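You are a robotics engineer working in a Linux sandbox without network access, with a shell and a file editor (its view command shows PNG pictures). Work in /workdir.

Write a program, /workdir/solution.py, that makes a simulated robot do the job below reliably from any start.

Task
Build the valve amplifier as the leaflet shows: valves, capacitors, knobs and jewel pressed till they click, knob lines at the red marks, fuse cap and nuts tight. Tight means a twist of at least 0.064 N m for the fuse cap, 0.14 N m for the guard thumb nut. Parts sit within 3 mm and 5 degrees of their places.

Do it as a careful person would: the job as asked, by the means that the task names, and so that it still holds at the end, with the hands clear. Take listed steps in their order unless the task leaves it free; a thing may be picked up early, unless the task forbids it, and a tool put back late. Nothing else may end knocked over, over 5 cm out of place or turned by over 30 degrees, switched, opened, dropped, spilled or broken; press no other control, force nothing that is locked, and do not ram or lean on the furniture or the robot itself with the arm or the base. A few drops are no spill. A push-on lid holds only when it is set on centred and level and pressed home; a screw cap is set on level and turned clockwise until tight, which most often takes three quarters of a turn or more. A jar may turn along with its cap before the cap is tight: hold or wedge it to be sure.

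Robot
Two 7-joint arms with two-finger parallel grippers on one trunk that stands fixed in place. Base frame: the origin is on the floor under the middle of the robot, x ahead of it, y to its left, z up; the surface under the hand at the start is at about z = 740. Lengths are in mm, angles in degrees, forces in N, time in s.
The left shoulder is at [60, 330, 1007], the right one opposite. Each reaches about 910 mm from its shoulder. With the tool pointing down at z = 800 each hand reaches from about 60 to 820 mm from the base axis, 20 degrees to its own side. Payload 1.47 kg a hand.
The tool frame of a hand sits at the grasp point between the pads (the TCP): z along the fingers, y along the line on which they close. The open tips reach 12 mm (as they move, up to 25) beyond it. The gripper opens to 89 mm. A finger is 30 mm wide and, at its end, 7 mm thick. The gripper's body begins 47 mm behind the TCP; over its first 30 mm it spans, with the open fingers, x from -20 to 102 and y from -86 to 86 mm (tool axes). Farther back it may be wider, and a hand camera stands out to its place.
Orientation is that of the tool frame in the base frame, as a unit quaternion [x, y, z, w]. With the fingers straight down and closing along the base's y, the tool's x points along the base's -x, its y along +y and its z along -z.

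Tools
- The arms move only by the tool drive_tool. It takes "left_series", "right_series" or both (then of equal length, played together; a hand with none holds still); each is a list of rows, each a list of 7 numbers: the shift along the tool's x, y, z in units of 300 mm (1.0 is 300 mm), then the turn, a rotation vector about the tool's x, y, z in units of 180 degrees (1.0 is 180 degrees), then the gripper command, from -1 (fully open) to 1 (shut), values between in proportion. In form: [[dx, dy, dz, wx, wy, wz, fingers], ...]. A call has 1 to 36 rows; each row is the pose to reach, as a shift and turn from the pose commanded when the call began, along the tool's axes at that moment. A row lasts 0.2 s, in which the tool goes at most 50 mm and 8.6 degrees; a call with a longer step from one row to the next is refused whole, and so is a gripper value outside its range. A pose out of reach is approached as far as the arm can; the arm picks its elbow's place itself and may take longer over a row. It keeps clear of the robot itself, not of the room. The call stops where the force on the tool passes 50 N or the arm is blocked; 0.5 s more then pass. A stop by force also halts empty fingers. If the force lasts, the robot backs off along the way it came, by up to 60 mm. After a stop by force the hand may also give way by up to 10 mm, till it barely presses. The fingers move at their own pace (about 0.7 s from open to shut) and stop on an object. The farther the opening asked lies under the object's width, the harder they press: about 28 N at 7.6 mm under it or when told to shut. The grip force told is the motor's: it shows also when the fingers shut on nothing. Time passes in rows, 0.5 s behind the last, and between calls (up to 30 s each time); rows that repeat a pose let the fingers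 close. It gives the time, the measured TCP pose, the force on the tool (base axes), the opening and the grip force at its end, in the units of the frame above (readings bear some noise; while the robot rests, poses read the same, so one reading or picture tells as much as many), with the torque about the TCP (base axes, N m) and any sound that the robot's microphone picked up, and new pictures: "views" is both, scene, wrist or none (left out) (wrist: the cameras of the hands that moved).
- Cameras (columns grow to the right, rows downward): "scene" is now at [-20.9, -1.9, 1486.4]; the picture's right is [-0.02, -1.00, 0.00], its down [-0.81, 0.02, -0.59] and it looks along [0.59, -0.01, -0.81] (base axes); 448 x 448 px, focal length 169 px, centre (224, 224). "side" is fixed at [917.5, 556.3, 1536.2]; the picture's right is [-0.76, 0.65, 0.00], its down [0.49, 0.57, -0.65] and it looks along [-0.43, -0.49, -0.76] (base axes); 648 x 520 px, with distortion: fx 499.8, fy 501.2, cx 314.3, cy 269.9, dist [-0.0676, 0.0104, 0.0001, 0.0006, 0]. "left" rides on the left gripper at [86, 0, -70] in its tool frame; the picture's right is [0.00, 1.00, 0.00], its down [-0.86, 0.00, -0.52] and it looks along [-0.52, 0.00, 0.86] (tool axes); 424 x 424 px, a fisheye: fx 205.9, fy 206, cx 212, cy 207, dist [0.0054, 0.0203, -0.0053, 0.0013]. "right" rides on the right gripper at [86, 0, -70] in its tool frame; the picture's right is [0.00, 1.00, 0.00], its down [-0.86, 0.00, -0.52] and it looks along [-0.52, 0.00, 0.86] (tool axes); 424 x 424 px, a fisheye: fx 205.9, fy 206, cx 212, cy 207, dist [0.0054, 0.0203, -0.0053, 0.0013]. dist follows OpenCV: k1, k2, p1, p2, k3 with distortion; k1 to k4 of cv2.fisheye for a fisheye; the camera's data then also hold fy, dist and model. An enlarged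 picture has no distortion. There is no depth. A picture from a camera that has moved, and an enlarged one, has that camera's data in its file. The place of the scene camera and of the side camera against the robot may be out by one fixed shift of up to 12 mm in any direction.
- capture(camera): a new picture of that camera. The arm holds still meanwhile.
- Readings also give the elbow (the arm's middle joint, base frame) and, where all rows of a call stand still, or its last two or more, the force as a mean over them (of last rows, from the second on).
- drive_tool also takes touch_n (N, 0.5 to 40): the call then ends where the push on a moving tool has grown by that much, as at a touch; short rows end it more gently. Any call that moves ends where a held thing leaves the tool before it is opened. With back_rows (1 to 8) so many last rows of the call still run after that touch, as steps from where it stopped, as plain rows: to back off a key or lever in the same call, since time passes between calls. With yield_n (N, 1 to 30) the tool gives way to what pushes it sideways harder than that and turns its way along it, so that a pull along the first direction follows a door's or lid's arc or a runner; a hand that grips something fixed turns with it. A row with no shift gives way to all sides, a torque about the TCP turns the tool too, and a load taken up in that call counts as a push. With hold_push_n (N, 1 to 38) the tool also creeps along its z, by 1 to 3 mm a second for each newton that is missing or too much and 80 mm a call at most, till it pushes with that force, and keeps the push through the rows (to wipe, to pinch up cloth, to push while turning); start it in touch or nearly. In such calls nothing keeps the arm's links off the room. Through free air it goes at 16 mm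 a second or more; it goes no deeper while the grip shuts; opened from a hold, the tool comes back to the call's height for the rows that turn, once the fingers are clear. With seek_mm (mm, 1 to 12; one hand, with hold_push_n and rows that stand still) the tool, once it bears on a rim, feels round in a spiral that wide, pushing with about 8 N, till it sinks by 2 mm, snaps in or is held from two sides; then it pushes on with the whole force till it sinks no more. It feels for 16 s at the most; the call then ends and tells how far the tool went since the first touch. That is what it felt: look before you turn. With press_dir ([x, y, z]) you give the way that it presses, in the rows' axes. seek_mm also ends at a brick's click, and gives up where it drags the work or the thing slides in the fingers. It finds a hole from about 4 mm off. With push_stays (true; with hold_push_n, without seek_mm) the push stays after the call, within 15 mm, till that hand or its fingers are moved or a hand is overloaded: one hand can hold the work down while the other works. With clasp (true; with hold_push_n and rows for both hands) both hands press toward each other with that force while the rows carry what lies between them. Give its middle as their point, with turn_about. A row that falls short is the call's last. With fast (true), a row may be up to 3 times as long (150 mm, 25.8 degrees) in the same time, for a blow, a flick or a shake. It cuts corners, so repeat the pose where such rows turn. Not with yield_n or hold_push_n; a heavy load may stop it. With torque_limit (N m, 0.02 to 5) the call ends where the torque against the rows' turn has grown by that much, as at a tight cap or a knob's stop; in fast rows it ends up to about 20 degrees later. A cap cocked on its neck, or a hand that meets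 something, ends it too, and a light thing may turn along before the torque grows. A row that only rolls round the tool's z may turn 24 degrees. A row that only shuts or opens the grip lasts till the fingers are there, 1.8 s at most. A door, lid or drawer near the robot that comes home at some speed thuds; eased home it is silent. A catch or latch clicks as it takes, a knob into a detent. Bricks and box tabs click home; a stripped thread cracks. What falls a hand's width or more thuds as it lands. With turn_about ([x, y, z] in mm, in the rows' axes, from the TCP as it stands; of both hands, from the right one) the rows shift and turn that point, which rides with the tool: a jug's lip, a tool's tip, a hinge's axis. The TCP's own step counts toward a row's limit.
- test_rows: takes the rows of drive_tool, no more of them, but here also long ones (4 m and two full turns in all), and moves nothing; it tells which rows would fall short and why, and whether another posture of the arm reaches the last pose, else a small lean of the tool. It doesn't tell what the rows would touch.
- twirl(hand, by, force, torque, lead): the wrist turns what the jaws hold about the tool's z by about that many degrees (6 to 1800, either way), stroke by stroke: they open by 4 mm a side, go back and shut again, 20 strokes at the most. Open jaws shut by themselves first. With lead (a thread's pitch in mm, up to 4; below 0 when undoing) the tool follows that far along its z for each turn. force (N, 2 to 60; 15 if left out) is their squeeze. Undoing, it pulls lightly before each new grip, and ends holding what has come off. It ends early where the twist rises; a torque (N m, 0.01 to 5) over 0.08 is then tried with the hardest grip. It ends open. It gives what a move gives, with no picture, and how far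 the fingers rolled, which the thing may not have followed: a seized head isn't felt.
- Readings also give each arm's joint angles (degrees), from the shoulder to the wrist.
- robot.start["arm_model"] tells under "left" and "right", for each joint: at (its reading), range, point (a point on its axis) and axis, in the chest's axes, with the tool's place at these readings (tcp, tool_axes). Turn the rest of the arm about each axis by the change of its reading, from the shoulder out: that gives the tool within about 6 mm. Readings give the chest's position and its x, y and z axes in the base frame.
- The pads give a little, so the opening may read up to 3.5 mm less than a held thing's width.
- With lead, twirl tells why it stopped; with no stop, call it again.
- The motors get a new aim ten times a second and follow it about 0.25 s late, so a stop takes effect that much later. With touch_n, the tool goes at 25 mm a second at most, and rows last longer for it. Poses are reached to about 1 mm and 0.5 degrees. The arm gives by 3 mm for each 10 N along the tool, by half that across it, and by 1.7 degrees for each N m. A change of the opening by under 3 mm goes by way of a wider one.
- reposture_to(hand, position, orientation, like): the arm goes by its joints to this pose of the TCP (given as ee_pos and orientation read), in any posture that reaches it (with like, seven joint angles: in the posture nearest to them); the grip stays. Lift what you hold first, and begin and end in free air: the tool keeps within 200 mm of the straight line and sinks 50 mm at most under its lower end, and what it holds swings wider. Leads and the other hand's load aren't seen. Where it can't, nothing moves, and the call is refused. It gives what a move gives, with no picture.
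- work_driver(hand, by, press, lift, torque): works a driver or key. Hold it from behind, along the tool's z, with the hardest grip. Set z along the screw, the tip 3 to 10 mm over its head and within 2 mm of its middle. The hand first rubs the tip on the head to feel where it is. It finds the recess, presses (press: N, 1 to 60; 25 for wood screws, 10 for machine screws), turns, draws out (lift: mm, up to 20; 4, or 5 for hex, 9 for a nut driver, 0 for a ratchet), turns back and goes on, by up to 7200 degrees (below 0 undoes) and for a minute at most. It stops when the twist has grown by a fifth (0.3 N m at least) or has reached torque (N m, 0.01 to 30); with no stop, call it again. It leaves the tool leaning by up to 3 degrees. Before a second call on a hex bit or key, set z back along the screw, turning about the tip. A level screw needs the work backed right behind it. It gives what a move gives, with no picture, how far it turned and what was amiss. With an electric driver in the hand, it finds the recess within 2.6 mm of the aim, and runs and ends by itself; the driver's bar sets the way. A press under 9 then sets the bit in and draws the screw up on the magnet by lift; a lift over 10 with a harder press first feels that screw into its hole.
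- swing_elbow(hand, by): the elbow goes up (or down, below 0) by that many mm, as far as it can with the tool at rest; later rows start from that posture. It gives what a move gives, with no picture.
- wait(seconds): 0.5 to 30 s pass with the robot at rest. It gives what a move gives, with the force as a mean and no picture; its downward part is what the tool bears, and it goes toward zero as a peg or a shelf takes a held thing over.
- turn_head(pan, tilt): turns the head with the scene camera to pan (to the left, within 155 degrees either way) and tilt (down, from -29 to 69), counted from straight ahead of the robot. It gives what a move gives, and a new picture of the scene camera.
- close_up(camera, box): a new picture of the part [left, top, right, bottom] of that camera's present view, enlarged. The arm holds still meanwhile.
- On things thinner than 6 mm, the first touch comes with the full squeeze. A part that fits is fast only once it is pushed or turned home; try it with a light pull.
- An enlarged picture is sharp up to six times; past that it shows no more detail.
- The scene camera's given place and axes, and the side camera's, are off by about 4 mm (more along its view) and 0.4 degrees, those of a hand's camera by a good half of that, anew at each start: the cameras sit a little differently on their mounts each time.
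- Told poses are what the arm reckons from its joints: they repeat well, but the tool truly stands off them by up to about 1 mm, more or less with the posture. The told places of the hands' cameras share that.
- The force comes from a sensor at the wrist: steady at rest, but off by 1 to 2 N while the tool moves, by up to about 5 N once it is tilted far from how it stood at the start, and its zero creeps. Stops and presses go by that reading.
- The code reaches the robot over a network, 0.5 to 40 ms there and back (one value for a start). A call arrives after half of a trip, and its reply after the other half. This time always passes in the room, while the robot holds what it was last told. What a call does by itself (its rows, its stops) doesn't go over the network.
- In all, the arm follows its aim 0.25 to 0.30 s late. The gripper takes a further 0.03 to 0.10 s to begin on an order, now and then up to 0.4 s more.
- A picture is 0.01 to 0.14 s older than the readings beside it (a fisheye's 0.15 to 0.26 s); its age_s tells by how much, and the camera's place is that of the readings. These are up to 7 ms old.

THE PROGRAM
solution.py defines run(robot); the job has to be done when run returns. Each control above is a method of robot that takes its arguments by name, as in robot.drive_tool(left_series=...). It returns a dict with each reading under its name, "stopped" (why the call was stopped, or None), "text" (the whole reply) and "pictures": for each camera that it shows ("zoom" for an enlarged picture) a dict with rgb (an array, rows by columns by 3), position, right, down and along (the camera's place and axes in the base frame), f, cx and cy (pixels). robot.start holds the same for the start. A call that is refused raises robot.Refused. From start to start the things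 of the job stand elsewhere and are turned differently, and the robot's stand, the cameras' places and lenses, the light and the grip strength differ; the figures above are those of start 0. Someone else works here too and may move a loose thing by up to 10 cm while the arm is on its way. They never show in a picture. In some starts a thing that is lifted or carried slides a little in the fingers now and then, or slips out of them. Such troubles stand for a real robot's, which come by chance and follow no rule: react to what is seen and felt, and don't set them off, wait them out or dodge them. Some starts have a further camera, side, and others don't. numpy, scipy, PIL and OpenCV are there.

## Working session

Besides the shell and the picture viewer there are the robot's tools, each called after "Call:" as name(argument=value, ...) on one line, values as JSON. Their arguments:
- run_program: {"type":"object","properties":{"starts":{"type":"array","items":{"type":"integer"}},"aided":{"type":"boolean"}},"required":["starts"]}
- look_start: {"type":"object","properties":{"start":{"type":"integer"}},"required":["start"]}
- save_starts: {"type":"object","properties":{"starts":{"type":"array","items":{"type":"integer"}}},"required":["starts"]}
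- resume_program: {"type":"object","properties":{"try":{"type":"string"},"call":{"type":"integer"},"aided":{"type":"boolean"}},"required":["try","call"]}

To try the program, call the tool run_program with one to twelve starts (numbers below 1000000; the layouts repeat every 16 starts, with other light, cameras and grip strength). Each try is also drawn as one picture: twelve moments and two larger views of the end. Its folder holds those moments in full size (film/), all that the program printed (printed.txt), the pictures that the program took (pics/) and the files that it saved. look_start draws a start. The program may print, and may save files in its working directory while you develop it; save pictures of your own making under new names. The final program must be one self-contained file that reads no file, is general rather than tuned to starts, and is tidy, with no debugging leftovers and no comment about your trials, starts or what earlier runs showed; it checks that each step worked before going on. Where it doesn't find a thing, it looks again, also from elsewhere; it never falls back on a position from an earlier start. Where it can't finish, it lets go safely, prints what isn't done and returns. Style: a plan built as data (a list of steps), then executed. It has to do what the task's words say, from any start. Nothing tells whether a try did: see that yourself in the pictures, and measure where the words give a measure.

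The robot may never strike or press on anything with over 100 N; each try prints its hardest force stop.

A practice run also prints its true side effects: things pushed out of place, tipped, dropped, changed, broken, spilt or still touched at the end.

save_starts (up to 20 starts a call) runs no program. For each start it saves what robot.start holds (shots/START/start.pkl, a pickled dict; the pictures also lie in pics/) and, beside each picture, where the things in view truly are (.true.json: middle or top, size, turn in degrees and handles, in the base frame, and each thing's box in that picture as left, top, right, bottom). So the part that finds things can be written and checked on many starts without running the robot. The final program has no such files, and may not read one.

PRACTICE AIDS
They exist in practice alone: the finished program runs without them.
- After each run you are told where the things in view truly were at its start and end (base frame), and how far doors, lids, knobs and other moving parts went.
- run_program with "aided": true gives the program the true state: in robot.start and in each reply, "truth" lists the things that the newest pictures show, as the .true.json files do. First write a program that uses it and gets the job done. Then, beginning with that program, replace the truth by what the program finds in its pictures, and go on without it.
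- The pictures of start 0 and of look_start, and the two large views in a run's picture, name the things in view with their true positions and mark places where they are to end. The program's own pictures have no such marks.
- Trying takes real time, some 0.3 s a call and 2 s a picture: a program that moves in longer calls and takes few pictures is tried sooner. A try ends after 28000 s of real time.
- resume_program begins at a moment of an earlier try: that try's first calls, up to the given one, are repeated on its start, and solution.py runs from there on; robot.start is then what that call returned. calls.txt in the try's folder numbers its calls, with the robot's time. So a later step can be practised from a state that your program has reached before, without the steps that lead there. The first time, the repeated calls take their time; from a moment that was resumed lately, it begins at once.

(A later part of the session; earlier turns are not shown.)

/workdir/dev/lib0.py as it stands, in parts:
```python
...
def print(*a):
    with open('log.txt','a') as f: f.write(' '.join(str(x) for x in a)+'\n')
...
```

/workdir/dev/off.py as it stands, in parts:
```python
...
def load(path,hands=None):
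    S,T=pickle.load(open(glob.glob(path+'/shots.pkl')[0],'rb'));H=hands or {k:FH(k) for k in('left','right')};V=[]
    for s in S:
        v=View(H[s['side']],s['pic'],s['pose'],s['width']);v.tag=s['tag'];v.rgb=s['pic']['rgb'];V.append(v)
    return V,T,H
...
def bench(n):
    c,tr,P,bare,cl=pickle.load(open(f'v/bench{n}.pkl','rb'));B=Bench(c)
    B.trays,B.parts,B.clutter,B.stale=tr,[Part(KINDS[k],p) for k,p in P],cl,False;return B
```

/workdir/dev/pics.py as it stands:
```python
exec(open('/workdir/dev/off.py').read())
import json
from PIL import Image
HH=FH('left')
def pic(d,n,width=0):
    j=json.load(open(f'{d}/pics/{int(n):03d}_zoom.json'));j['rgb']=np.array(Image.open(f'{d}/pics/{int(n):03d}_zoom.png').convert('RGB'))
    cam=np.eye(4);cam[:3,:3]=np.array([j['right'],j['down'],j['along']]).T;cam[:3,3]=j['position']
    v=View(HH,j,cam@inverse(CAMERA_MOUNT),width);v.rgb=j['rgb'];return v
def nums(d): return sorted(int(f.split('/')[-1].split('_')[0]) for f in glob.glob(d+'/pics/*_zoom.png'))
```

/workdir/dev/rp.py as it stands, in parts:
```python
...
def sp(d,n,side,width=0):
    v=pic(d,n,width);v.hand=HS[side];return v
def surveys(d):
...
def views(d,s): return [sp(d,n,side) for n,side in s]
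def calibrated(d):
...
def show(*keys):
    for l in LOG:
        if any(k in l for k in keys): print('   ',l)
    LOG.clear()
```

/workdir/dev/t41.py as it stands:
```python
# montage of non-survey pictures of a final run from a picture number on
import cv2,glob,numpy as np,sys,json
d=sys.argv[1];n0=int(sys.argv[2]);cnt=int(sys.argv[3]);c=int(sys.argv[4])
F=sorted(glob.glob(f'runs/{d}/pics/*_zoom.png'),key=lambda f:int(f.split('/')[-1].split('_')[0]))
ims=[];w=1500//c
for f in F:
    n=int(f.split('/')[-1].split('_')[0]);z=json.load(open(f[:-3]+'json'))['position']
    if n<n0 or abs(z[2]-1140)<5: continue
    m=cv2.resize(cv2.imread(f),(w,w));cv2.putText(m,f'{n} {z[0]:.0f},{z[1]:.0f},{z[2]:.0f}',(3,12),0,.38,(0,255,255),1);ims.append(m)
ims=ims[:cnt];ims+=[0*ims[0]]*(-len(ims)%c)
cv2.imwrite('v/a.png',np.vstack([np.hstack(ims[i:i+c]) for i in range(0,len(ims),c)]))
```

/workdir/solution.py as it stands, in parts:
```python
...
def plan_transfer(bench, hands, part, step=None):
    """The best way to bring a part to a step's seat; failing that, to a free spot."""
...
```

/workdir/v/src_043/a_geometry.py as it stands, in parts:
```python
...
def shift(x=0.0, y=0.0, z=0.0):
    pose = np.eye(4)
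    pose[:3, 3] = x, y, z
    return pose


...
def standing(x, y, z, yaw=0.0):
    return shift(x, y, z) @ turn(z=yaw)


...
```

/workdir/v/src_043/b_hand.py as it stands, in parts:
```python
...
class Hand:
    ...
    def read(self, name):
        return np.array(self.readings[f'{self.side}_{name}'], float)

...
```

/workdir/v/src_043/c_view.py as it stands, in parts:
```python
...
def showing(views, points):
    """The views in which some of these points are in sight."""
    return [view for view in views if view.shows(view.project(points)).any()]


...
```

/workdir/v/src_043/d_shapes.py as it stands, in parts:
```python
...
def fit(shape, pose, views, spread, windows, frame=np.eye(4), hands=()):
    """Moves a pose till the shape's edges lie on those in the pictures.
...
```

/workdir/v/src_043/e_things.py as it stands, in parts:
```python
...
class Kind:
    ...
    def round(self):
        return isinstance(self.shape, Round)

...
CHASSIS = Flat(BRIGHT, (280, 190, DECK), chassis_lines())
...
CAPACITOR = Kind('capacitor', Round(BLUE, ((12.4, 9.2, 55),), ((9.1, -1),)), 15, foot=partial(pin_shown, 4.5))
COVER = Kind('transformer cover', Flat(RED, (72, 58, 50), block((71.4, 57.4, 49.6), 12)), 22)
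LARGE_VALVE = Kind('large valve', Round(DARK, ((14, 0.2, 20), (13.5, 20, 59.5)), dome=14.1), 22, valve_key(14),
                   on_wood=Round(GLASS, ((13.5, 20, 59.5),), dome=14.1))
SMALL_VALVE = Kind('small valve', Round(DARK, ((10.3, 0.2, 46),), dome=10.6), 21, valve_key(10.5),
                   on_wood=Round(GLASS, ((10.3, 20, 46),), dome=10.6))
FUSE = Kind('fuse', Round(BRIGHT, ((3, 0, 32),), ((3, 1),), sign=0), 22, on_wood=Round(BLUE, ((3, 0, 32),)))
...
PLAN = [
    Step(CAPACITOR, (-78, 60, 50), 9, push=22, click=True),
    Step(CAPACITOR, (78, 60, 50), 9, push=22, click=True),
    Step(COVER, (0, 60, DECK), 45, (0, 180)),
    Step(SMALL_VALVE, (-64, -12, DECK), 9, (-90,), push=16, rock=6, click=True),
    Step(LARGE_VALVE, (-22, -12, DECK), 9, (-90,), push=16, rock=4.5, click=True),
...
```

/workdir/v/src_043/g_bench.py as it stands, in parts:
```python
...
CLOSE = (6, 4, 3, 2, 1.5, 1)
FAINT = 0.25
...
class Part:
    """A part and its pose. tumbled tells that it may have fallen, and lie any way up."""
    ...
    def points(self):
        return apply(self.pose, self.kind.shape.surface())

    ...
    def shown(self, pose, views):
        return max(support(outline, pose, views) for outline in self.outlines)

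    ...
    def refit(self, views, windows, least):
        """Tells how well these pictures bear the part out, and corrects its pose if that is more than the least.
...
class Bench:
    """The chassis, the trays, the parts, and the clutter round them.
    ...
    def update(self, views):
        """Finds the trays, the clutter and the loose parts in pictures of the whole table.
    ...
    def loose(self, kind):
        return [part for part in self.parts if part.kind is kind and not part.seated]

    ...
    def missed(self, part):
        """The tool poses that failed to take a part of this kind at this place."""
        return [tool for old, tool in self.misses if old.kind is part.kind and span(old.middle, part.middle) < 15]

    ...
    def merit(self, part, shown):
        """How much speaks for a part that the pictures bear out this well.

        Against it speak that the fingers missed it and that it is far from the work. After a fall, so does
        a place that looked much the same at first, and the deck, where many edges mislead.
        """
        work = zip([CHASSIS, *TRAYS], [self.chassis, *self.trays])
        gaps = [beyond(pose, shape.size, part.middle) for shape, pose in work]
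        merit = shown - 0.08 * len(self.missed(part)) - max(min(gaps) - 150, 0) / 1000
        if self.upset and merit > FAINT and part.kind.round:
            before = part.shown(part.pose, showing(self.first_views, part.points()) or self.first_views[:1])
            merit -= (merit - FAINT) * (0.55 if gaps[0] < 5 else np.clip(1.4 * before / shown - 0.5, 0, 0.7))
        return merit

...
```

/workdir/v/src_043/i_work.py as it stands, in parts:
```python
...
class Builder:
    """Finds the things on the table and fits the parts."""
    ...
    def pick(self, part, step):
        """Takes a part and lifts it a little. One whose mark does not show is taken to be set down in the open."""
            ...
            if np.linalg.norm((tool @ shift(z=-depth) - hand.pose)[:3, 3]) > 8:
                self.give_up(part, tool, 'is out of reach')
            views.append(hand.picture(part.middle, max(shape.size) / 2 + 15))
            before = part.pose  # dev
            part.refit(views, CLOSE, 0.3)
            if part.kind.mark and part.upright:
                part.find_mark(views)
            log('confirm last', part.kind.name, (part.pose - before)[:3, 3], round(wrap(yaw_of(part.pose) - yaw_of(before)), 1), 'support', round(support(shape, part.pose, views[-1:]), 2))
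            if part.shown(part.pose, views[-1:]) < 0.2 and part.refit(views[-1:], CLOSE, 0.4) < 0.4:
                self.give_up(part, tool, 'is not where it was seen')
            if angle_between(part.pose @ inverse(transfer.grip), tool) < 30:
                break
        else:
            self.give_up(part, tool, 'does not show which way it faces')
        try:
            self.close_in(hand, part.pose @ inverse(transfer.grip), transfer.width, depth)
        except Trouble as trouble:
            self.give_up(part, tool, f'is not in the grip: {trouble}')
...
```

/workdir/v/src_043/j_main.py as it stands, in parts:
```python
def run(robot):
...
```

Call:
run_program(starts=[110,111,112,113,114,115,116,117])

```text
start 110: the program ran to its end; ended at 1936 s after 1247 calls; force stops 0; side effects: none; picture: runs/043_start110/film.png
truly, at the start (base frame, mm): amplifier chassis middle [540.0, -124.0, 815.0], turned -8.0 degrees; guard plate middle [765.0, 163.0, 757.0], turned -95.0 degrees; transformer cover middle [684.0, 246.0, 771.0], turned -95.0 degrees; fuse middle [600.0, 93.0, 762.0], turned -95.0 degrees; spacer sleeve middle [683.0, 146.0, 788.0], turned -95.0 degrees; spacer sleeve middle [678.0, 86.0, 788.0], turned -95.0 degrees; fuse cap middle [647.0, 185.0, 757.0], turned -107.0 degrees; guard thumb nut middle [497.0, 274.0, 747.0], turned 29.0 degrees; guard thumb nut middle [592.0, 212.0, 753.0], turned -104.0 degrees; large valve middle [814.0, -383.0, 776.0], turned -85.0 degrees; small valve middle [647.0, -305.0, 773.0], turned -179.0 degrees; capacitor middle [667.0, -442.0, 773.0], turned 136.0 degrees; pointer knob middle [572.0, -313.0, 755.0], turned -110.0 degrees; large valve middle [879.0, -422.0, 776.0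], turned 61.0 degrees; small valve middle [685.0, -385.0, 773.0], turned -87.0 degrees; capacitor middle [825.0, -458.0, 767.0], turned 107.0 degrees
truly, at the end (base frame, mm): amplifier chassis middle [477.0, -86.0, 815.0], turned 0.0 degrees; guard plate middle [477.0, -98.0, 876.0], turned 0.0 degrees; transformer cover middle [477.0, -26.0, 814.0], turned -180.0 degrees; fuse middle [578.0, -155.0, 805.0], turned -81.0 degrees; spacer sleeve middle [589.0, -96.0, 831.0], turned -95.0 degrees; spacer sleeve middle [366.0, -99.0, 831.0], turned -170.0 degrees; fuse cap middle [578.0, -155.0, 814.0], turned 126.0 degrees; guard thumb nut middle [365.0, -98.0, 885.0], turned -19.0 degrees; guard thumb nut middle [589.0, -97.0, 885.0], turned 120.0 degrees; large valve middle [455.0, -99.0, 825.0], turned 1.0 degrees; small valve middle [413.0, -100.0, 817.0], turned 0.0 degrees; capacitor middle [399.0, -26.0, 818.0], turned 92.0 degrees; pointer knob middle [443.0, -156.0, 800.0], turned 1.0 degrees; large valve middle [499.0, -99.0, 825.0], turned 1.0 degrees; small valve middle [541.0, -99.0, 817.0], turned -2.0 degrees; capacitor middle [555.0, -25.0, 818.0], turned 78.0 degrees
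starting over: the jewel is not where it was seen
The amplifier is built.

start 111: the program ran to its end; ended at 1685 s after 1015 calls; force stops 0; side effects: none; picture: runs/043_start111/film.png
truly, at the start (base frame, mm): amplifier chassis middle [434.0, -2.0, 815.0], turned -168.0 degrees; guard plate middle [650.0, 285.0, 757.0], turned -90.0 degrees; transformer cover middle [305.0, 352.0, 765.0], turned -113.0 degrees; fuse middle [492.0, 200.0, 762.0], turned -90.0 degrees; spacer sleeve middle [570.0, 260.0, 788.0], turned -90.0 degrees; spacer sleeve middle [570.0, 200.0, 788.0], turned -90.0 degrees; fuse cap middle [381.0, 271.0, 751.0], turned 152.0 degrees; guard thumb nut middle [566.0, 338.0, 753.0], turned 128.0 degrees; guard thumb nut middle [488.0, 320.0, 753.0], turned -90.0 degrees; large valve middle [630.0, -252.0, 782.0], turned -68.0 degrees; small valve middle [531.0, -254.0, 773.0], turned -103.0 degrees; capacitor middle [593.0, -399.0, 773.0], turned -105.0 degrees; pointer knob middle [474.0, -259.0, 755.0], turned 31.0 degrees; large valve middle [758.0, -377.0, 776.0], turned -86.0 degrees; small valve middle [531.0, -345.0, 773.0], turned -101.0 degrees; capacitor middle [763.0, -429.0, 767.0], turned 154.0 degrees
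truly, at the end (base frame, mm): amplifier chassis middle [434.0, -2.0, 815.0], turned -168.0 degrees; guard plate middle [432.0, 10.0, 876.0], turned 12.0 degrees; transformer cover middle [447.0, -60.0, 814.0], turned -168.0 degrees; fuse middle [322.0, 45.0, 805.0], turned 149.0 degrees; spacer sleeve middle [541.0, 34.0, 831.0], turned -159.0 degrees; spacer sleeve middle [322.0, -14.0, 831.0], turned -167.0 degrees; fuse cap middle [321.0, 45.0, 814.0], turned 99.0 degrees; guard thumb nut middle [322.0, -14.0, 885.0], turned 129.0 degrees; guard thumb nut middle [541.0, 34.0, 885.0], turned -111.0 degrees; large valve middle [452.0, 17.0, 825.0], turned -167.0 degrees; small valve middle [368.0, -2.0, 817.0], turned -168.0 degrees; capacitor middle [523.0, -44.0, 818.0], turned -48.0 degrees; pointer knob middle [453.0, 74.0, 800.0], turned -168.0 degrees; large valve middle [409.0, 8.0, 825.0], turned -168.0 degrees; small valve middle [493.0, 26.0, 817.0], turned -166.0 degrees; capacitor middle [370.0, -77.0, 818.0], turned 92.0 degrees
starting over: the thumb nut slipped out of the fingers
The amplifier is built.

start 112: the program ran to its end; ended at 1788 s after 1128 calls; force stops 0; side effects: none; picture: runs/043_start112/film.png
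truly, at the start (base frame, mm): amplifier chassis middle [479.0, -28.0, 815.0], turned 29.0 degrees; guard plate middle [700.0, 285.0, 757.0], turned -90.0 degrees; transformer cover middle [612.0, 360.0, 771.0], turned -90.0 degrees; fuse middle [542.0, 200.0, 762.0], turned -90.0 degrees; spacer sleeve middle [620.0, 260.0, 788.0], turned -90.0 degrees; spacer sleeve middle [620.0, 200.0, 788.0], turned -90.0 degrees; fuse cap middle [420.0, 210.0, 751.0], turned 145.0 degrees; guard thumb nut middle [530.0, 361.0, 753.0], turned -24.0 degrees; guard thumb nut middle [452.0, 350.0, 747.0], turned -78.0 degrees; large valve middle [662.0, -260.0, 782.0], turned -62.0 degrees; small valve middle [589.0, -262.0, 773.0], turned -107.0 degrees; capacitor middle [593.0, -379.0, 773.0], turned 74.0 degrees; pointer knob middle [519.0, -266.0, 755.0], turned -57.0 degrees; large valve middle [812.0, -312.0, 776.0], turned -162.0 degrees; small valve middle [594.0, -336.0, 773.0], turned -32.0 degrees; capacitor middle [750.0, -347.0, 767.0], turned 61.0 degrees
truly, at the end (base frame, mm): amplifier chassis middle [479.0, -27.0, 815.0], turned 29.0 degrees; guard plate middle [485.0, -38.0, 876.0], turned 29.0 degrees; transformer cover middle [450.0, 25.0, 814.0], turned -151.0 degrees; fuse middle [600.0, -40.0, 805.0], turned -166.0 degrees; spacer sleeve middle [387.0, -92.0, 831.0], turned 145.0 degrees; spacer sleeve middle [582.0, 17.0, 831.0], turned -86.0 degrees; fuse cap middle [600.0, -40.0, 814.0], turned 82.0 degrees; guard thumb nut middle [582.0, 16.0, 885.0], turned -120.0 degrees; guard thumb nut middle [387.0, -92.0, 885.0], turned -112.0 degrees; large valve middle [466.0, -50.0, 825.0], turned 30.0 degrees; small valve middle [429.0, -71.0, 816.0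], turned 29.0 degrees; capacitor middle [381.0, -13.0, 818.0], turned -152.0 degrees; pointer knob middle [482.0, -106.0, 800.0], turned 29.0 degrees; large valve middle [505.0, -29.0, 825.0], turned 30.0 degrees; small valve middle [541.0, -9.0, 817.0], turned 30.0 degrees; capacitor middle [518.0, 63.0, 818.0], turned 30.0 degrees
starting over: the small valve is not where it was seen
starting over: the knob is not where it was seen
The amplifier is built.

start 113: the program ran to its end; ended at 1721 s after 985 calls; force stops 0; side effects: none; picture: runs/043_start113/film.png
truly, at the start (base frame, mm): amplifier chassis middle [545.0, 20.0, 815.0], turned -90.0 degrees; guard plate middle [650.0, 335.0, 757.0], turned -90.0 degrees; transformer cover middle [778.0, 318.0, 765.0], turned -94.0 degrees; fuse middle [492.0, 250.0, 762.0], turned -90.0 degrees; spacer sleeve middle [570.0, 310.0, 788.0], turned -90.0 degrees; spacer sleeve middle [570.0, 250.0, 788.0], turned -90.0 degrees; fuse cap middle [533.0, 351.0, 757.0], turned 106.0 degrees; guard thumb nut middle [364.0, 404.0, 747.0], turned -171.0 degrees; guard thumb nut middle [413.0, 363.0, 747.0], turned 151.0 degrees; large valve middle [767.0, -287.0, 776.0], turned 132.0 degrees; small valve middle [565.0, -147.0, 752.0], turned 30.0 degrees; capacitor middle [609.0, -376.0, 773.0], turned 149.0 degrees; pointer knob middle [499.0, -221.0, 755.0], turned -61.0 degrees; large valve middle [641.0, -294.0, 782.0], turned -131.0 degrees; small valve middle [588.0, -326.0, 773.0], turned -117.0 degrees; capacitor middle [665.0, -354.0, 773.0], turned -64.0 degrees
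truly, at the end (base frame, mm): amplifier chassis middle [531.0, 32.0, 815.0], turned -89.0 degrees; guard plate middle [518.0, 32.0, 876.0], turned -89.0 degrees; transformer cover middle [591.0, 33.0, 814.0], turned -89.0 degrees; fuse middle [463.0, -69.0, 805.0], turned -164.0 degrees; spacer sleeve middle [517.0, 144.0, 831.0], turned -134.0 degrees; spacer sleeve middle [520.0, -80.0, 831.0], turned -149.0 degrees; fuse cap middle [463.0, -69.0, 814.0], turned -14.0 degrees; guard thumb nut middle [516.0, 144.0, 885.0], turned 175.0 degrees; guard thumb nut middle [521.0, -80.0, 885.0], turned 106.0 degrees; large valve middle [517.0, 10.0, 825.0], turned -89.0 degrees; small valve middle [516.0, 96.0, 816.0], turned -88.0 degrees; capacitor middle [589.0, 112.0, 818.0], turned 0.0 degrees; pointer knob middle [461.0, -4.0, 800.0], turned -88.0 degrees; large valve middle [516.0, 54.0, 825.0], turned -89.0 degrees; small valve middle [518.0, -32.0, 817.0], turned -91.0 degrees; capacitor middle [592.0, -44.0, 818.0], turned 57.0 degrees
The amplifier is built.

start 114: the program ran to its end; ended at 1750 s after 1058 calls; force stops 0; side effects: none; picture: runs/043_start114/film.png
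truly, at the start (base frame, mm): amplifier chassis middle [629.0, -79.0, 815.0], turned 31.0 degrees; guard plate middle [750.0, 235.0, 757.0], turned -90.0 degrees; transformer cover middle [439.0, 205.0, 765.0], turned -52.0 degrees; fuse middle [592.0, 150.0, 762.0], turned -90.0 degrees; spacer sleeve middle [670.0, 210.0, 788.0], turned -90.0 degrees; spacer sleeve middle [670.0, 150.0, 788.0], turned -90.0 degrees; fuse cap middle [588.0, 259.0, 757.0], turned -69.0 degrees; guard thumb nut middle [692.0, 404.0, 747.0], turned -141.0 degrees; guard thumb nut middle [497.0, 306.0, 747.0], turned 171.0 degrees; large valve middle [758.0, -323.0, 782.0], turned 95.0 degrees; small valve middle [679.0, -291.0, 773.0], turned 110.0 degrees; capacitor middle [641.0, -478.0, 773.0], turned -62.0 degrees; pointer knob middle [587.0, -316.0, 755.0], turned -55.0 degrees; large valve middle [708.0, -355.0, 782.0], turned -107.0 degrees; small valve middle [624.0, -371.0, 773.0], turned 170.0 degrees; capacitor middle [744.0, -446.0, 774.0], turned -85.0 degrees
truly, at the end (base frame, mm): amplifier chassis middle [504.0, -85.0, 815.0], turned 48.0 degrees; guard plate middle [514.0, -94.0, 876.0], turned -132.0 degrees; transformer cover middle [460.0, -46.0, 814.0], turned -132.0 degrees; fuse middle [623.0, -58.0, 805.0], turned -163.0 degrees; spacer sleeve middle [588.0, -11.0, 831.0], turned -88.0 degrees; spacer sleeve middle [439.0, -177.0, 831.0], turned 167.0 degrees; fuse cap middle [623.0, -58.0, 814.0], turned -159.0 degrees; guard thumb nut middle [588.0, -10.0, 885.0], turned 71.0 degrees; guard thumb nut middle [438.0, -177.0, 885.0], turned 98.0 degrees; large valve middle [529.0, -79.0, 825.0], turned 47.0 degrees; small valve middle [557.0, -47.0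, 816.0], turned 49.0 degrees; capacitor middle [407.0, -103.0, 819.0], turned 46.0 degrees; pointer knob middle [533.0, -158.0, 800.0], turned 48.0 degrees; large valve middle [500.0, -111.0, 825.0], turned 48.0 degrees; small valve middle [471.0, -142.0, 817.0], turned 46.0 degrees; capacitor middle [512.0, 13.0, 818.0], turned -111.0 degrees
starting over: the knob is not where it was seen
The amplifier is built.

start 115: the program ran to its end; ended at 2109 s after 1824 calls; force stops 0; side effects: none; picture: runs/043_start115/film.png
truly, at the start (base frame, mm): amplifier chassis middle [589.0, -117.0, 815.0], turned 10.0 degrees; guard plate middle [716.0, 208.0, 757.0], turned -86.0 degrees; transformer cover middle [630.0, 255.0, 771.0], turned 15.0 degrees; fuse middle [565.0, 111.0, 762.0], turned -86.0 degrees; spacer sleeve middle [639.0, 177.0, 788.0], turned -86.0 degrees; spacer sleeve middle [643.0, 117.0, 788.0], turned -86.0 degrees; fuse cap middle [390.0, 76.0, 751.0], turned -145.0 degrees; guard thumb nut middle [399.0, 345.0, 747.0], turned -90.0 degrees; guard thumb nut middle [428.0, 301.0, 747.0], turned 47.0 degrees; large valve middle [732.0, -273.0, 776.0], turned 72.0 degrees; small valve middle [647.0, -281.0, 767.0], turned 67.0 degrees; capacitor middle [598.0, -497.0, 773.0], turned -11.0 degrees; pointer knob middle [522.0, -345.0, 755.0], turned -24.0 degrees; large valve middle [671.0, -451.0, 782.0], turned 127.0 degrees; small valve middle [583.0, -437.0, 773.0], turned -91.0 degrees; capacitor middle [779.0, -460.0, 767.0], turned 162.0 degrees
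truly, at the end (base frame, mm): amplifier chassis middle [483.0, -102.0, 815.0], turned 27.0 degrees; guard plate middle [716.0, 208.0, 757.0], turned -86.0 degrees; transformer cover middle [457.0, -48.0, 814.0], turned 27.0 degrees; fuse middle [565.0, 111.0, 762.0], turned -86.0 degrees; spacer sleeve middle [639.0, 177.0, 788.0], turned -86.0 degrees; spacer sleeve middle [643.0, 117.0, 788.0], turned -86.0 degrees; fuse cap middle [390.0, 76.0, 751.0], turned -145.0 degrees; guard thumb nut middle [399.0, 345.0, 747.0], turned -90.0 degrees; guard thumb nut middle [428.0, 301.0, 747.0], turned 47.0 degrees; large valve middle [509.0, -104.0, 825.0], turned 27.0 degrees; small valve middle [546.0, -85.0, 816.0], turned 27.0 degrees; capacitor middle [386.0, -83.0, 819.0], turned -43.0 degrees; pointer knob middle [522.0, -345.0, 755.0], turned -24.0 degrees; large valve middle [470.0, -124.0, 825.0], turned 27.0 degrees; small valve middle [432.0, -143.0, 816.0], turned 26.0 degrees; capacitor middle [526.0, -13.0, 819.0], turned -171.0 degrees
starting over: the fuse is not where it was seen
starting over: the fuse is not where it was seen
starting over: the fuse is not where it was seen
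starting over: the fuse is not where it was seen
starting over: the fuse is not where it was seen
starting over: the fuse is not in the grip: the fingers shut to 0.0 mm instead of 32.0 mm
starting over: the fuse is not in the grip: the fingers shut to 0.0 mm instead of 32.0 mm
starting over: the fuse is not where it was seen
starting over: the fuse is not in the grip: the fingers shut to 0.0 mm instead of 32.0 mm
starting over: the fuse is out of reach
starting over: the fuse is not in the grip: the left hand was stopped on its way
starting over: the fuse is not in the grip: the fingers shut to 0.0 mm instead of 32.0 mm
starting over: the fuse is not where it was seen
starting over: the fuse is not in the grip: the left hand was stopped on its way
Giving up: it did not work after many tries. Not done: fit a fuse, fit a fuse cap, fit a jewel, fit a knob, fit a knob, fit a sleeve, fit a sleeve, fit a guard plate, fit a thumb nut, fit a thumb nut

start 116: the program ran to its end; ended at 2367 s after 1588 calls; force stops 0; side effects: none; picture: runs/043_start116/film.png
truly, at the start (base frame, mm): amplifier chassis middle [557.0, -19.0, 815.0], turned -26.0 degrees; guard plate middle [800.0, 285.0, 757.0], turned -90.0 degrees; transformer cover middle [712.0, 360.0, 771.0], turned -90.0 degrees; fuse middle [642.0, 200.0, 762.0], turned -90.0 degrees; spacer sleeve middle [720.0, 260.0, 788.0], turned -90.0 degrees; spacer sleeve middle [720.0, 200.0, 788.0], turned -90.0 degrees; fuse cap middle [540.0, 260.0, 751.0], turned -19.0 degrees; guard thumb nut middle [589.0, 497.0, 747.0], turned 76.0 degrees; guard thumb nut middle [449.0, 384.0, 747.0], turned 41.0 degrees; large valve middle [794.0, -95.0, 776.0], turned -137.0 degrees; small valve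 middle [688.0, -242.0, 773.0], turned -71.0 degrees; capacitor middle [725.0, -410.0, 774.0], turned -87.0 degrees; pointer knob middle [645.0, -270.0, 755.0], turned -57.0 degrees; large valve middle [937.0, -311.0, 776.0], turned 4.0 degrees; small valve middle [720.0, -339.0, 773.0], turned -32.0 degrees; capacitor middle [896.0, -407.0, 767.0], turned -25.0 degrees
truly, at the end (base frame, mm): amplifier chassis middle [538.0, 16.0, 815.0], turned -21.0 degrees; guard plate middle [534.0, 4.0, 876.0], turned -21.0 degrees; transformer cover middle [560.0, 71.0, 814.0], turned 159.0 degrees; fuse middle [606.0, -86.0, 805.0], turned 144.0 degrees; spacer sleeve middle [429.0, 45.0, 831.0], turned -173.0 degrees; spacer sleeve middle [638.0, -36.0, 831.0], turned -108.0 degrees; fuse cap middle [606.0, -86.0, 814.0], turned 126.0 degrees; guard thumb nut middle [638.0, -36.0, 885.0], turned 113.0 degrees; guard thumb nut middle [429.0, 44.0, 885.0], turned 35.0 degrees; large valve middle [512.0, 10.0, 825.0], turned -22.0 degrees; small valve middle [473.0, 26.0, 816.0], turned -20.0 degrees; capacitor middle [487.0, 99.0, 818.0], turned -157.0 degrees; pointer knob middle [480.0, -37.0, 800.0], turned -22.0 degrees; large valve middle [553.0, -5.0, 825.0], turned -21.0 degrees; small valve middle [593.0, -20.0, 816.0], turned -22.0 degrees; capacitor middle [632.0, 44.0, 818.0], turned -61.0 degrees
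starting over: the transformer cover is not where it was seen
starting over: the fuse cap slipped out of the fingers
starting over: the thumb nut slipped out of the fingers
The amplifier is built.

start 117: the program ran to its end; ended at 2549 s after 1717 calls; force stops 0; side effects: none; picture: runs/043_start117/film.png
truly, at the start (base frame, mm): amplifier chassis middle [697.0, -74.0, 815.0], turned 8.0 degrees; guard plate middle [821.0, 241.0, 757.0], turned -88.0 degrees; transformer cover middle [729.0, 328.0, 771.0], turned 71.0 degrees; fuse middle [666.0, 149.0, 762.0], turned -88.0 degrees; spacer sleeve middle [742.0, 212.0, 788.0], turned -88.0 degrees; spacer sleeve middle [744.0, 152.0, 788.0], turned -88.0 degrees; fuse cap middle [708.0, 249.0, 757.0], turned -107.0 degrees; guard thumb nut middle [633.0, 362.0, 753.0], turned 6.0 degrees; guard thumb nut middle [572.0, 260.0, 747.0], turned 22.0 degrees; large valve middle [862.0, -288.0, 776.0], turned -1.0 degrees; small valve middle [717.0, -247.0, 767.0], turned -34.0 degrees; capacitor middle [686.0, -422.0, 773.0], turned -137.0 degrees; pointer knob middle [662.0, -284.0, 755.0], turned 85.0 degrees; large valve middle [889.0, -382.0, 776.0], turned -56.0 degrees; small valve middle [709.0, -375.0, 773.0], turned -35.0 degrees; capacitor middle [814.0, -462.0, 773.0], turned 120.0 degrees
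truly, at the end (base frame, mm): amplifier chassis middle [538.0, -52.0, 815.0], turned 29.0 degrees; guard plate middle [544.0, -63.0, 876.0], turned 29.0 degrees; transformer cover middle [508.0, 0.0, 814.0], turned 29.0 degrees; fuse middle [660.0, -64.0, 805.0], turned -149.0 degrees; spacer sleeve middle [446.0, -118.0, 831.0], turned 149.0 degrees; spacer sleeve middle [642.0, -8.0, 831.0], turned -26.0 degrees; fuse cap middle [660.0, -64.0, 814.0], turned -37.0 degrees; guard thumb nut middle [642.0, -8.0, 885.0], turned -119.0 degrees; guard thumb nut middle [446.0, -118.0, 885.0], turned -9.0 degrees; large valve middle [525.0, -75.0, 825.0], turned 29.0 degrees; small valve middle [601.0, -33.0, 817.0], turned 31.0 degrees; capacitor middle [441.0, -38.0, 819.0], turned -153.0 degrees; pointer knob middle [603.0, -96.0, 800.0], turned 29.0 degrees; large valve middle [564.0, -54.0, 825.0], turned 30.0 degrees; small valve middle [489.0, -96.0, 816.0], turned 31.0 degrees; capacitor middle [577.0, 38.0, 819.0], turned 149.0 degrees
starting over: the large valve slipped out of the fingers
starting over: the large valve slipped out of the fingers
starting over: the small valve slipped out of the fingers
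starting over: the small valve slipped out of the fingers
The amplifier is built.
```

```bash
cd /workdir && python3 - <<'E'
exec(open('/workdir/dev/rp.py').read())
d='runs/043_start115';S=surveys(d);print([(s[0][0],s[-1][0],len(s)) for s in S])
ins={n for s in S for n,_ in s};print([n for n in nums(d) if n not in ins and n<S[1][0][0]][-6:])
import subprocess;subprocess.run(['python3','dev/t41.py','043_start115',str([n for n in nums(d) if n not in ins and n<S[1][0][0]][-4]),'32','8'])
E
python3 - <<'E'
import numpy as np
R={108:((535,22,148),[('pl',541,32,-32),('cov',504,-29,-32),('cap',487,134,None),('nut',446,91,None),('nut',636,-27,None),('v',561,22,148),('v',597,0,148),('v',524,46,149),('v',488,68,149),('k',542,100,148),('c',569,-70,None),('c',437,12,None)]),
109:((515,76,-94),[('pl',502,77,-94),('cov',574,71,86),('cap',437,-18,None),('nut',511,189,None),('nut',494,-35,None),('v',503,99,-93),('v',496,13,-96),('v',500,55,-95),('v',506,141,-95),('k',442,46,-94),('c',580,149,None),('c',569,-6,None)]),
110:((477,-86,0),[('pl',477,-98,0),('cov',477,-26,-180),('cap',578,-155,None),('nut',365,-98,None),('nut',589,-97,None),('v',455,-99,1),('v',413,-100,0),('v',499,-99,1),('v',541,-99,-2),('k',443,-156,1),('c',399,-26,None),('c',555,-25,None)]),
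111:((434,-2,-168),[('pl',432,10,12),('cov',447,-60,-168),('cap',321,45,None),('nut',322,-14,None),('nut',541,34,None),('v',452,17,-167),('v',368,-2,-168),('v',409,8,-168),('v',493,26,-166),('k',453,74,-168),('c',523,-44,None),('c',370,-77,None)]),
112:((479,-27,29),[('pl',485,-38,29),('cov',450,25,-151),('cap',600,-40,None),('nut',582,16,None),('nut',387,-92,None),('v',466,-50,30),('v',429,-71,29),('v',505,-29,30),('v',541,-9,30),('k',482,-106,29),('c',381,-13,None),('c',518,63,None)]),
113:((531,32,-89),[('pl',518,32,-89),('cov',591,33,-89),('cap',463,-69,None),('nut',516,144,None),('nut',521,-80,None),('v',517,10,-89),('v',516,96,-88),('v',516,54,-89),('v',518,-32,-91),('k',461,-4,-88),('c',589,112,None),('c',592,-44,None)]),
114:((504,-85,48),[('pl',514,-94,-132),('cov',460,-46,-132),('cap',623,-58,None),('nut',588,-10,None),('nut',438,-177,None),('v',529,-79,47),('v',557,-47,49),('v',500,-111,48),('v',471,-142,46),('k',533,-158,48),('c',407,-103,None),('c',512,13,None)]),
116:((538,16,-21),[('pl',534,4,-21),('cov',560,71,159),('cap',606,-86,None),('nut',638,-36,None),('nut',429,44,None),('v',512,10,-22),('v',473,26,-20),('v',553,-5,-21),('v',593,-20,-22),('k',480,-37,-22),('c',487,99,None),('c',632,44,None)]),
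117:((538,-52,29),[('pl',544,-63,29),('cov',508,0,29),('cap',660,-64,None),('nut',642,-8,None),('nut',446,-118,None),('v',525,-75,29),('v',601,-33,31),('v',564,-54,30),('v',489,-96,31),('k',603,-96,29),('c',441,-38,None),('c',577,38,None)])}
seat=dict(pl=[(0,-12)],cov=[(0,60)],cap=[(100,-70)],nut=[(-112,-12),(112,-12)],v=[(x,-12) for x in(-64,-22,22,64)],k=[(-35,-70),(35,-70)],c=[(-78,60),(78,60)])
for n,((x,y,a),P) in R.items():
    c,s=np.cos(np.radians(a)),np.sin(np.radians(a));e=[];t=[]
    for k,px,py,yaw in P:
        l=np.array([c*(px-x)+s*(py-y),-s*(px-x)+c*(py-y)]);e.append(min(np.linalg.norm(l-q) for q in seat[k]))
        if yaw is not None: m=180 if k in('pl','cov') else 360;t.append(abs((yaw-a+m/2)%m-m/2))
    print(n,'worst mm',round(max(e),1),'worst deg',max(t))
E
```

```text
[(6, 85, 36), (427, 512, 48), (532, 617, 48), (632, 716, 48), (739, 823, 48), (838, 922, 48), (947, 1031, 48), (1056, 1140, 48), (1160, 1244, 48), (1269, 1352, 48), (1369, 1452, 48), (1484, 1568, 48), (1592, 1676, 48), (1696, 1779, 48), (1803, 1886, 48)]
[383, 387, 396, 399, 420, 423]
108 worst mm 2.5 worst deg 1.0
109 worst mm 2.6 worst deg 2.0
110 worst mm 2.0 worst deg 2.0
111 worst mm 3.2 worst deg 2.0
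112 worst mm 2.5 worst deg 1.0
113 worst mm 2.6 worst deg 2.0
114 worst mm 2.7 worst deg 2.0
116 worst mm 2.9 worst deg 1.0
117 worst mm 2.7 worst deg 2.0
```

View /workdir/v/a.png

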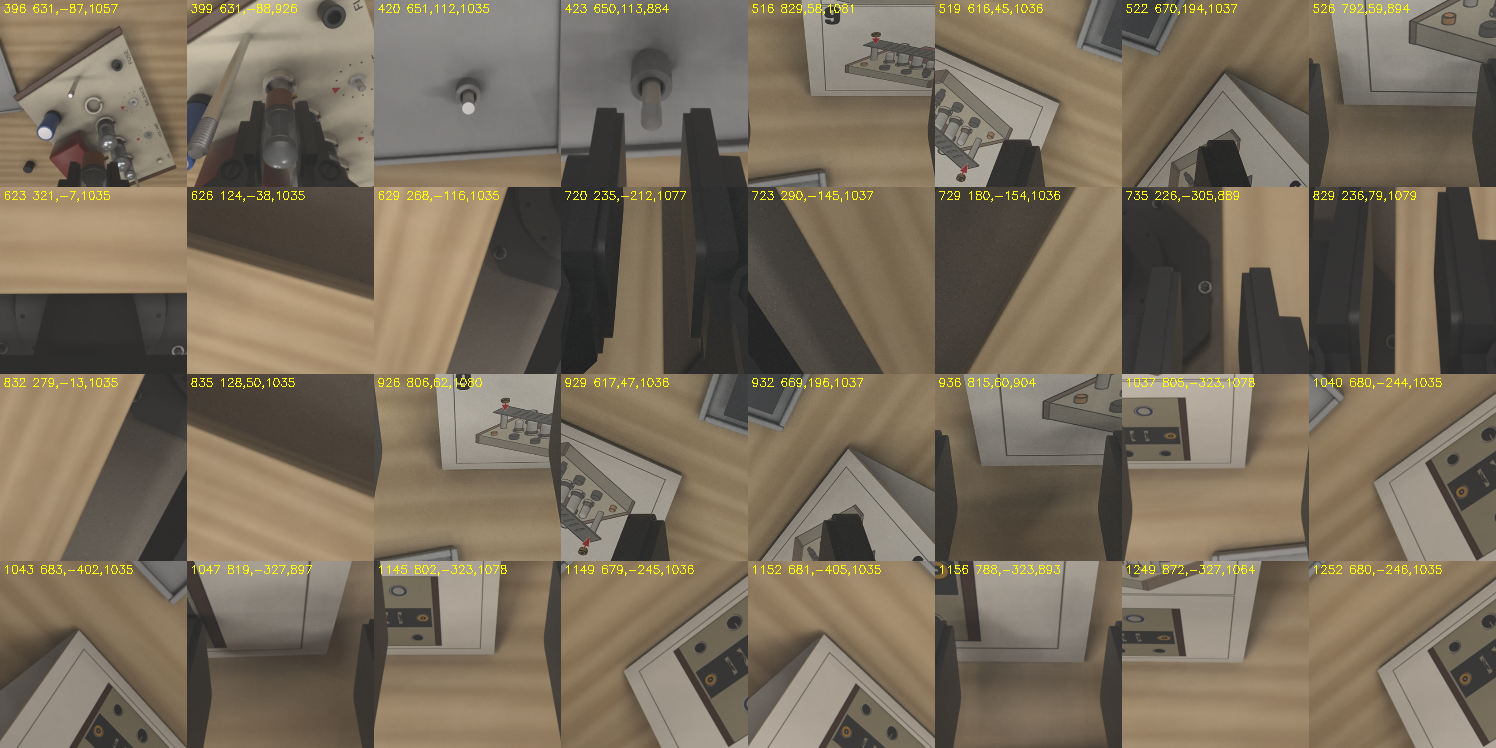

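```bash
cd /workdir && sed -i 's/if self.upset and merit > FAINT and part.kind.round:/if self.upset and merit > FAINT and part.kind.round and part.lying:/' src/g_bench.py && cat > dev/t61.py <<'E'
exec(open('/workdir/dev/rp.py').read())
d='runs/043_start115';ch=calibrated(d);S={s[0][0]:s for s in surveys(d)}
W=[sp(d,420,'left',16),sp(d,423,'left',16)];p=Part(FUSE,shift(565,111,746))
print('look',round(p.refit(W[:1],CLOSE,.3),2),'both',round(p.refit(W,CLOSE,.3),2),'last',round(p.shown(p.pose,W[-1:]),2),round(Part(FUSE,p.pose).refit(W[-1:],CLOSE,.4),2),p.middle,flush=True)
B=Bench(ch);B.update(views(d,S[6]));show('found fuse 0');B.upset=True
f=B.loose(FUSE)[0];B.misses.append((f,np.eye(4)));keep=[q for q in B.parts if q.kind not in (CAPACITOR,COVER,LARGE_VALVE,SMALL_VALVE,FUSE)]
for n in 427,532:
    V=views(d,S[n]);B.chassis=fit(CHASSIS,standing(483,-102,740,27),V,(3,3,0,0,0,1),CLOSE)
    B.parts=keep+[Part(st.kind,B.seat(st,st.facings[0]),True) for st in PLAN[:7]]
    B.update(V);print(n);show('cands','found')
    q=Part(FUSE,f.pose);s=q.refit(V,(4,3,2),.3);b=q.shown(q.pose,showing(B.first_views,q.points()));m=s-.08
    print('true fuse shown',round(s,2),'before',round(b,2),'merit as tried',round(m-(m-FAINT)*np.clip(1.4*b/s-.5,0,.7),2),flush=True)
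E
(OMP_NUM_THREADS=1 timeout 230 python3 dev/t58.py 1075 1174 1665 1768 > v/r1.txt 2>&1 &); OMP_NUM_THREADS=1 timeout 230 python3 dev/t61.py; while pgrep -f t58.py >/dev/null; do sleep 1; done; grep -v clutter v/r1.txt; python3 - <<'E'
import numpy as np
x,y,a=434,-2,-168;c,s=np.cos(np.radians(a)),np.sin(np.radians(a))
print([np.round([c*(px-x)+s*(py-y),-s*(px-x)+c*(py-y)],1).tolist() for px,py in [(452,17),(368,-2),(409,8),(493,26)]])
import json,glob
for f in glob.glob('shots/*/pics/*.true.json')[:1]:
    j=json.load(open(f));j=j if isinstance(j,list) else list(j.values())[0]
    print([t for t in j if 'valve' in str(t.get('name'))][:2])
E
```

```text
look 0.45 both 0.31 last 0.13 0.18 [565.04 110.19 762.  ]
    found fuse 0.55 [564.79 110.79 762.06] up 0
427
    cands fuse 0.36 0.46[565 112 762]0 0.43[813  59 743]90 0.43[813  59 743]90 0.39[ 790 -262  756]0
    found fuse 0.46 [564.98 111.79 762.08] up 0
true fuse shown 0.55 before 0.46 merit as tried 0.32
532
    cands fuse 0.36 0.51[565 111 762]0 0.41[235  -7 743]90 0.40[1031  334  743]90 0.40[1031  334  743]90
    found fuse 0.51 [564.93 111.28 762.1 ] up 0
true fuse shown 0.59 before 0.52 merit as tried 0.33
1075 46.95692253112793
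    cands sleeve 0.36 0.37[677 174 757]90 0.36[677 174 757]90 0.36[677 174 757]90 0.35[675 180 754]90
    found sleeve 0.37 [676.63 174.37 757.39] lying 90
[676.63 174.37 757.39] 93.27113350045516 90.45511283308058 [(2, 'left'), (2, 'left'), (2, 'left'), (3, 'left'), (3, 'left')] True
1174 44.46815538406372
    cands sleeve 0.36 0.41[679 175 759]92 0.40[679 175 759]92 0.32[782 414 754]90 0.32[ 291 -144  748]90
    found sleeve 0.41 [678.52 175.16 759.25] lying 92
[678.52 175.16 759.25] -80.7029675267046 92.42174698857671 [(2, 'left'), (2, 'left'), (2, 'left'), (3, 'left'), (3, 'left')] True
1665 44.353227853775024
    cands sleeve 0.36 0.46[516 577 748]90 0.43[515 577 745]97 0.40[511 576 748]90 0.39[511 576 748]90
    found sleeve 0.46 [515.52 577.41 748.02] lying 90
[515.52 577.41 748.02] -83.07103348281737 90.00000000493834 [(3, 'left'), (4, 'left'), (5, 'left'), (6, 'left'), (6, 'left')] True
1768 41.09153175354004
    cands sleeve 0.36 0.40[518 578 748]90 0.38[520 578 748]90 0.37[510 576 748]90 0.32[470 -32 797]90
    found sleeve 0.4 [518.49 577.68 747.99] lying 90
[518.49 577.68 747.99] -86.25249331233371 90.00000000035352 [(4, 'left'), (4, 'left'), (6, 'left'), (6, 'left'), (6, 'left')] True
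[[-21.6, -14.8], [64.6, -13.7], [22.4, -15.0], [-63.5, -15.1]]
Traceback (most recent call last):
  File "<stdin>", line 7, in <module>
TypeError: 'float' object is not iterable
```

```bash
cd /workdir && python3 - <<'E'
p='src/i_work.py';s=open(p).read()
old='''            if part.shown(part.pose, views[-1:]) < 0.2 and part.refit(views[-1:], CLOSE, 0.4) < 0.4:
'''
new='''            found_again = part.upright and self.bench.missed(part)
            if not found_again and part.shown(part.pose, views[-1:]) < 0.2 and part.refit(views[-1:], CLOSE, 0.4) < 0.4:
'''
assert old in s;open(p,'w').write(s.replace(old,new))
p='src/g_bench.py';s=open(p).read()
old='''        Against it speak that the fingers missed it and that it is far from the work. After a fall, so does
        a place that looked much the same at first, and the deck, where many edges mislead.
'''
new='''        Against it speak that the fingers missed it and that it is far from the work. Against a lying part after a fall
        also speak a place that looked much the same at first, and the deck, where many edges mislead.
'''
assert old in s;open(p,'w').write(s.replace(old,new))
E
python3 build.py && python3 -c "import solution" && diff v/final_043.py solution.py
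cat > dev/t62.py <<'E'
exec(open('/workdir/dev/rp.py').read())
d='runs/043_start115';ch=calibrated(d);W=[sp(d,420,'left',16),sp(d,423,'left',16)]
for again in 0,1:
    B=bench(19);B.chassis=standing(483,-102,740,27);p=Part(FUSE,shift(565,111,746));B.parts=[p]
    if again: B.misses.append((Part(FUSE,p.pose),np.eye(4)))
    T=plan_transfer(B,H,p,PLAN[7])
    class Stub:
        side='left';pose=np.eye(4)
        def go(s,g,**k): s.pose=g
        def picture(s,*a): return W[1]
    T.hand=Stub();b=Builder.__new__(Builder);b.bench=B;b.approach=lambda *a:T;b.inspect=lambda *a:([W[0]],True)
    b.close_in=lambda h,tool,w,dep:(h.go(tool),print('fingers shut at',tool[:3,3].round(1),w))
    try: b.pick(p,PLAN[7]);print(again,'picked')
    except Trouble as t: print(again,t)
import glob
for f in sorted(glob.glob('shots/*/pics/*scene*.true.json')+glob.glob('shots/*/pics/*side*.true.json'))[:1]:
    import re;print(re.findall(r'\{[^{}]*valve[^{}]*\}',json.dumps(json.load(open(f))))[:3])
E
OMP_NUM_THREADS=1 timeout 100 python3 dev/t62.py
```

```text
1851 lines; longest 120
1069,1070c1069,1070
<         Against it speak that the fingers missed it and that it is far from the work. After a fall, so does
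<         a place that looked much the same at first, and the deck, where many edges mislead.
---
>         Against it speak that the fingers missed it and that it is far from the work. Against a lying part after a fall
>         also speak a place that looked much the same at first, and the deck, where many edges mislead.
1075c1075
<         if self.upset and merit > FAINT and part.kind.round:
---
>         if self.upset and merit > FAINT and part.kind.round and part.lying:
1625c1625,1626
<             if part.shown(part.pose, views[-1:]) < 0.2 and part.refit(views[-1:], CLOSE, 0.4) < 0.4:
---
>             found_again = part.upright and self.bench.missed(part)
>             if not found_again and part.shown(part.pose, views[-1:]) < 0.2 and part.refit(views[-1:], CLOSE, 0.4) < 0.4:
Traceback (most recent call last):
  File "/workdir/dev/t62.py", line 11, in <module>
    T.hand=Stub();b=Builder.__new__(Builder);b.bench=B;b.approach=lambda *a:T;b.inspect=lambda *a:([W[0]],True)
                    ^^^^^^^
NameError: name 'Builder' is not defined
```

```bash
cd /workdir && sed -i "2i s_=open('solution.py').read();exec(s_[s_.index('SURVEY = ['):])" dev/t62.py && OMP_NUM_THREADS=1 timeout 100 python3 dev/t62.py; cp solution.py v/final_044.py; tail -22 solution.py
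```

```text
0 the fuse is not where it was seen
fingers shut at [565.1 110.2 792.8] 6
1 picked
['{"name": "large valve", "centre": [662.0, -260.0, 782.0], "size": [28.0, 32.0, 72.0], "yaw": -62.0, "tilt": 0, "foot_top_z": [746.0, 818.0], "box": [263, 195, 269, 206]}', '{"name": "small valve", "centre": [589.0, -262.0, 773.0], "size": [21.0, 24.0, 55.0], "yaw": -107.0, "tilt": 0, "foot_top_z": [746.0, 801.0]}', '{"name": "large valve", "centre": [812.0, -312.0, 776.0], "size": [28.0, 32.0, 72.0], "yaw": -162.0, "tilt": 0, "foot_top_z": [740.0, 812.0]}']
                print(f'starting over: {trouble}')
                self.recover()
        raise Defeat('it did not work after many tries')


def run(robot):
    builder = Builder(robot)
    assembly = [(f'fit a {step.kind.name}', builder.install, step) for step in PLAN]
    tidying = [('put the tray back', builder.return_tray)]
    for tasks in assembly, tidying:
        try:
            while tasks:
                builder.persist(*tasks[0][1:])
                tasks.pop(0)
        except Defeat as defeat:
            print(f'Giving up: {defeat}. Not done:', ', '.join(task[0] for task in tasks))
            builder.recover()
    for hand in builder.hands:
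        with suppress(*builder.troubles):
            builder.park(hand)
    if not assembly:
        print('The amplifier is built.')
```

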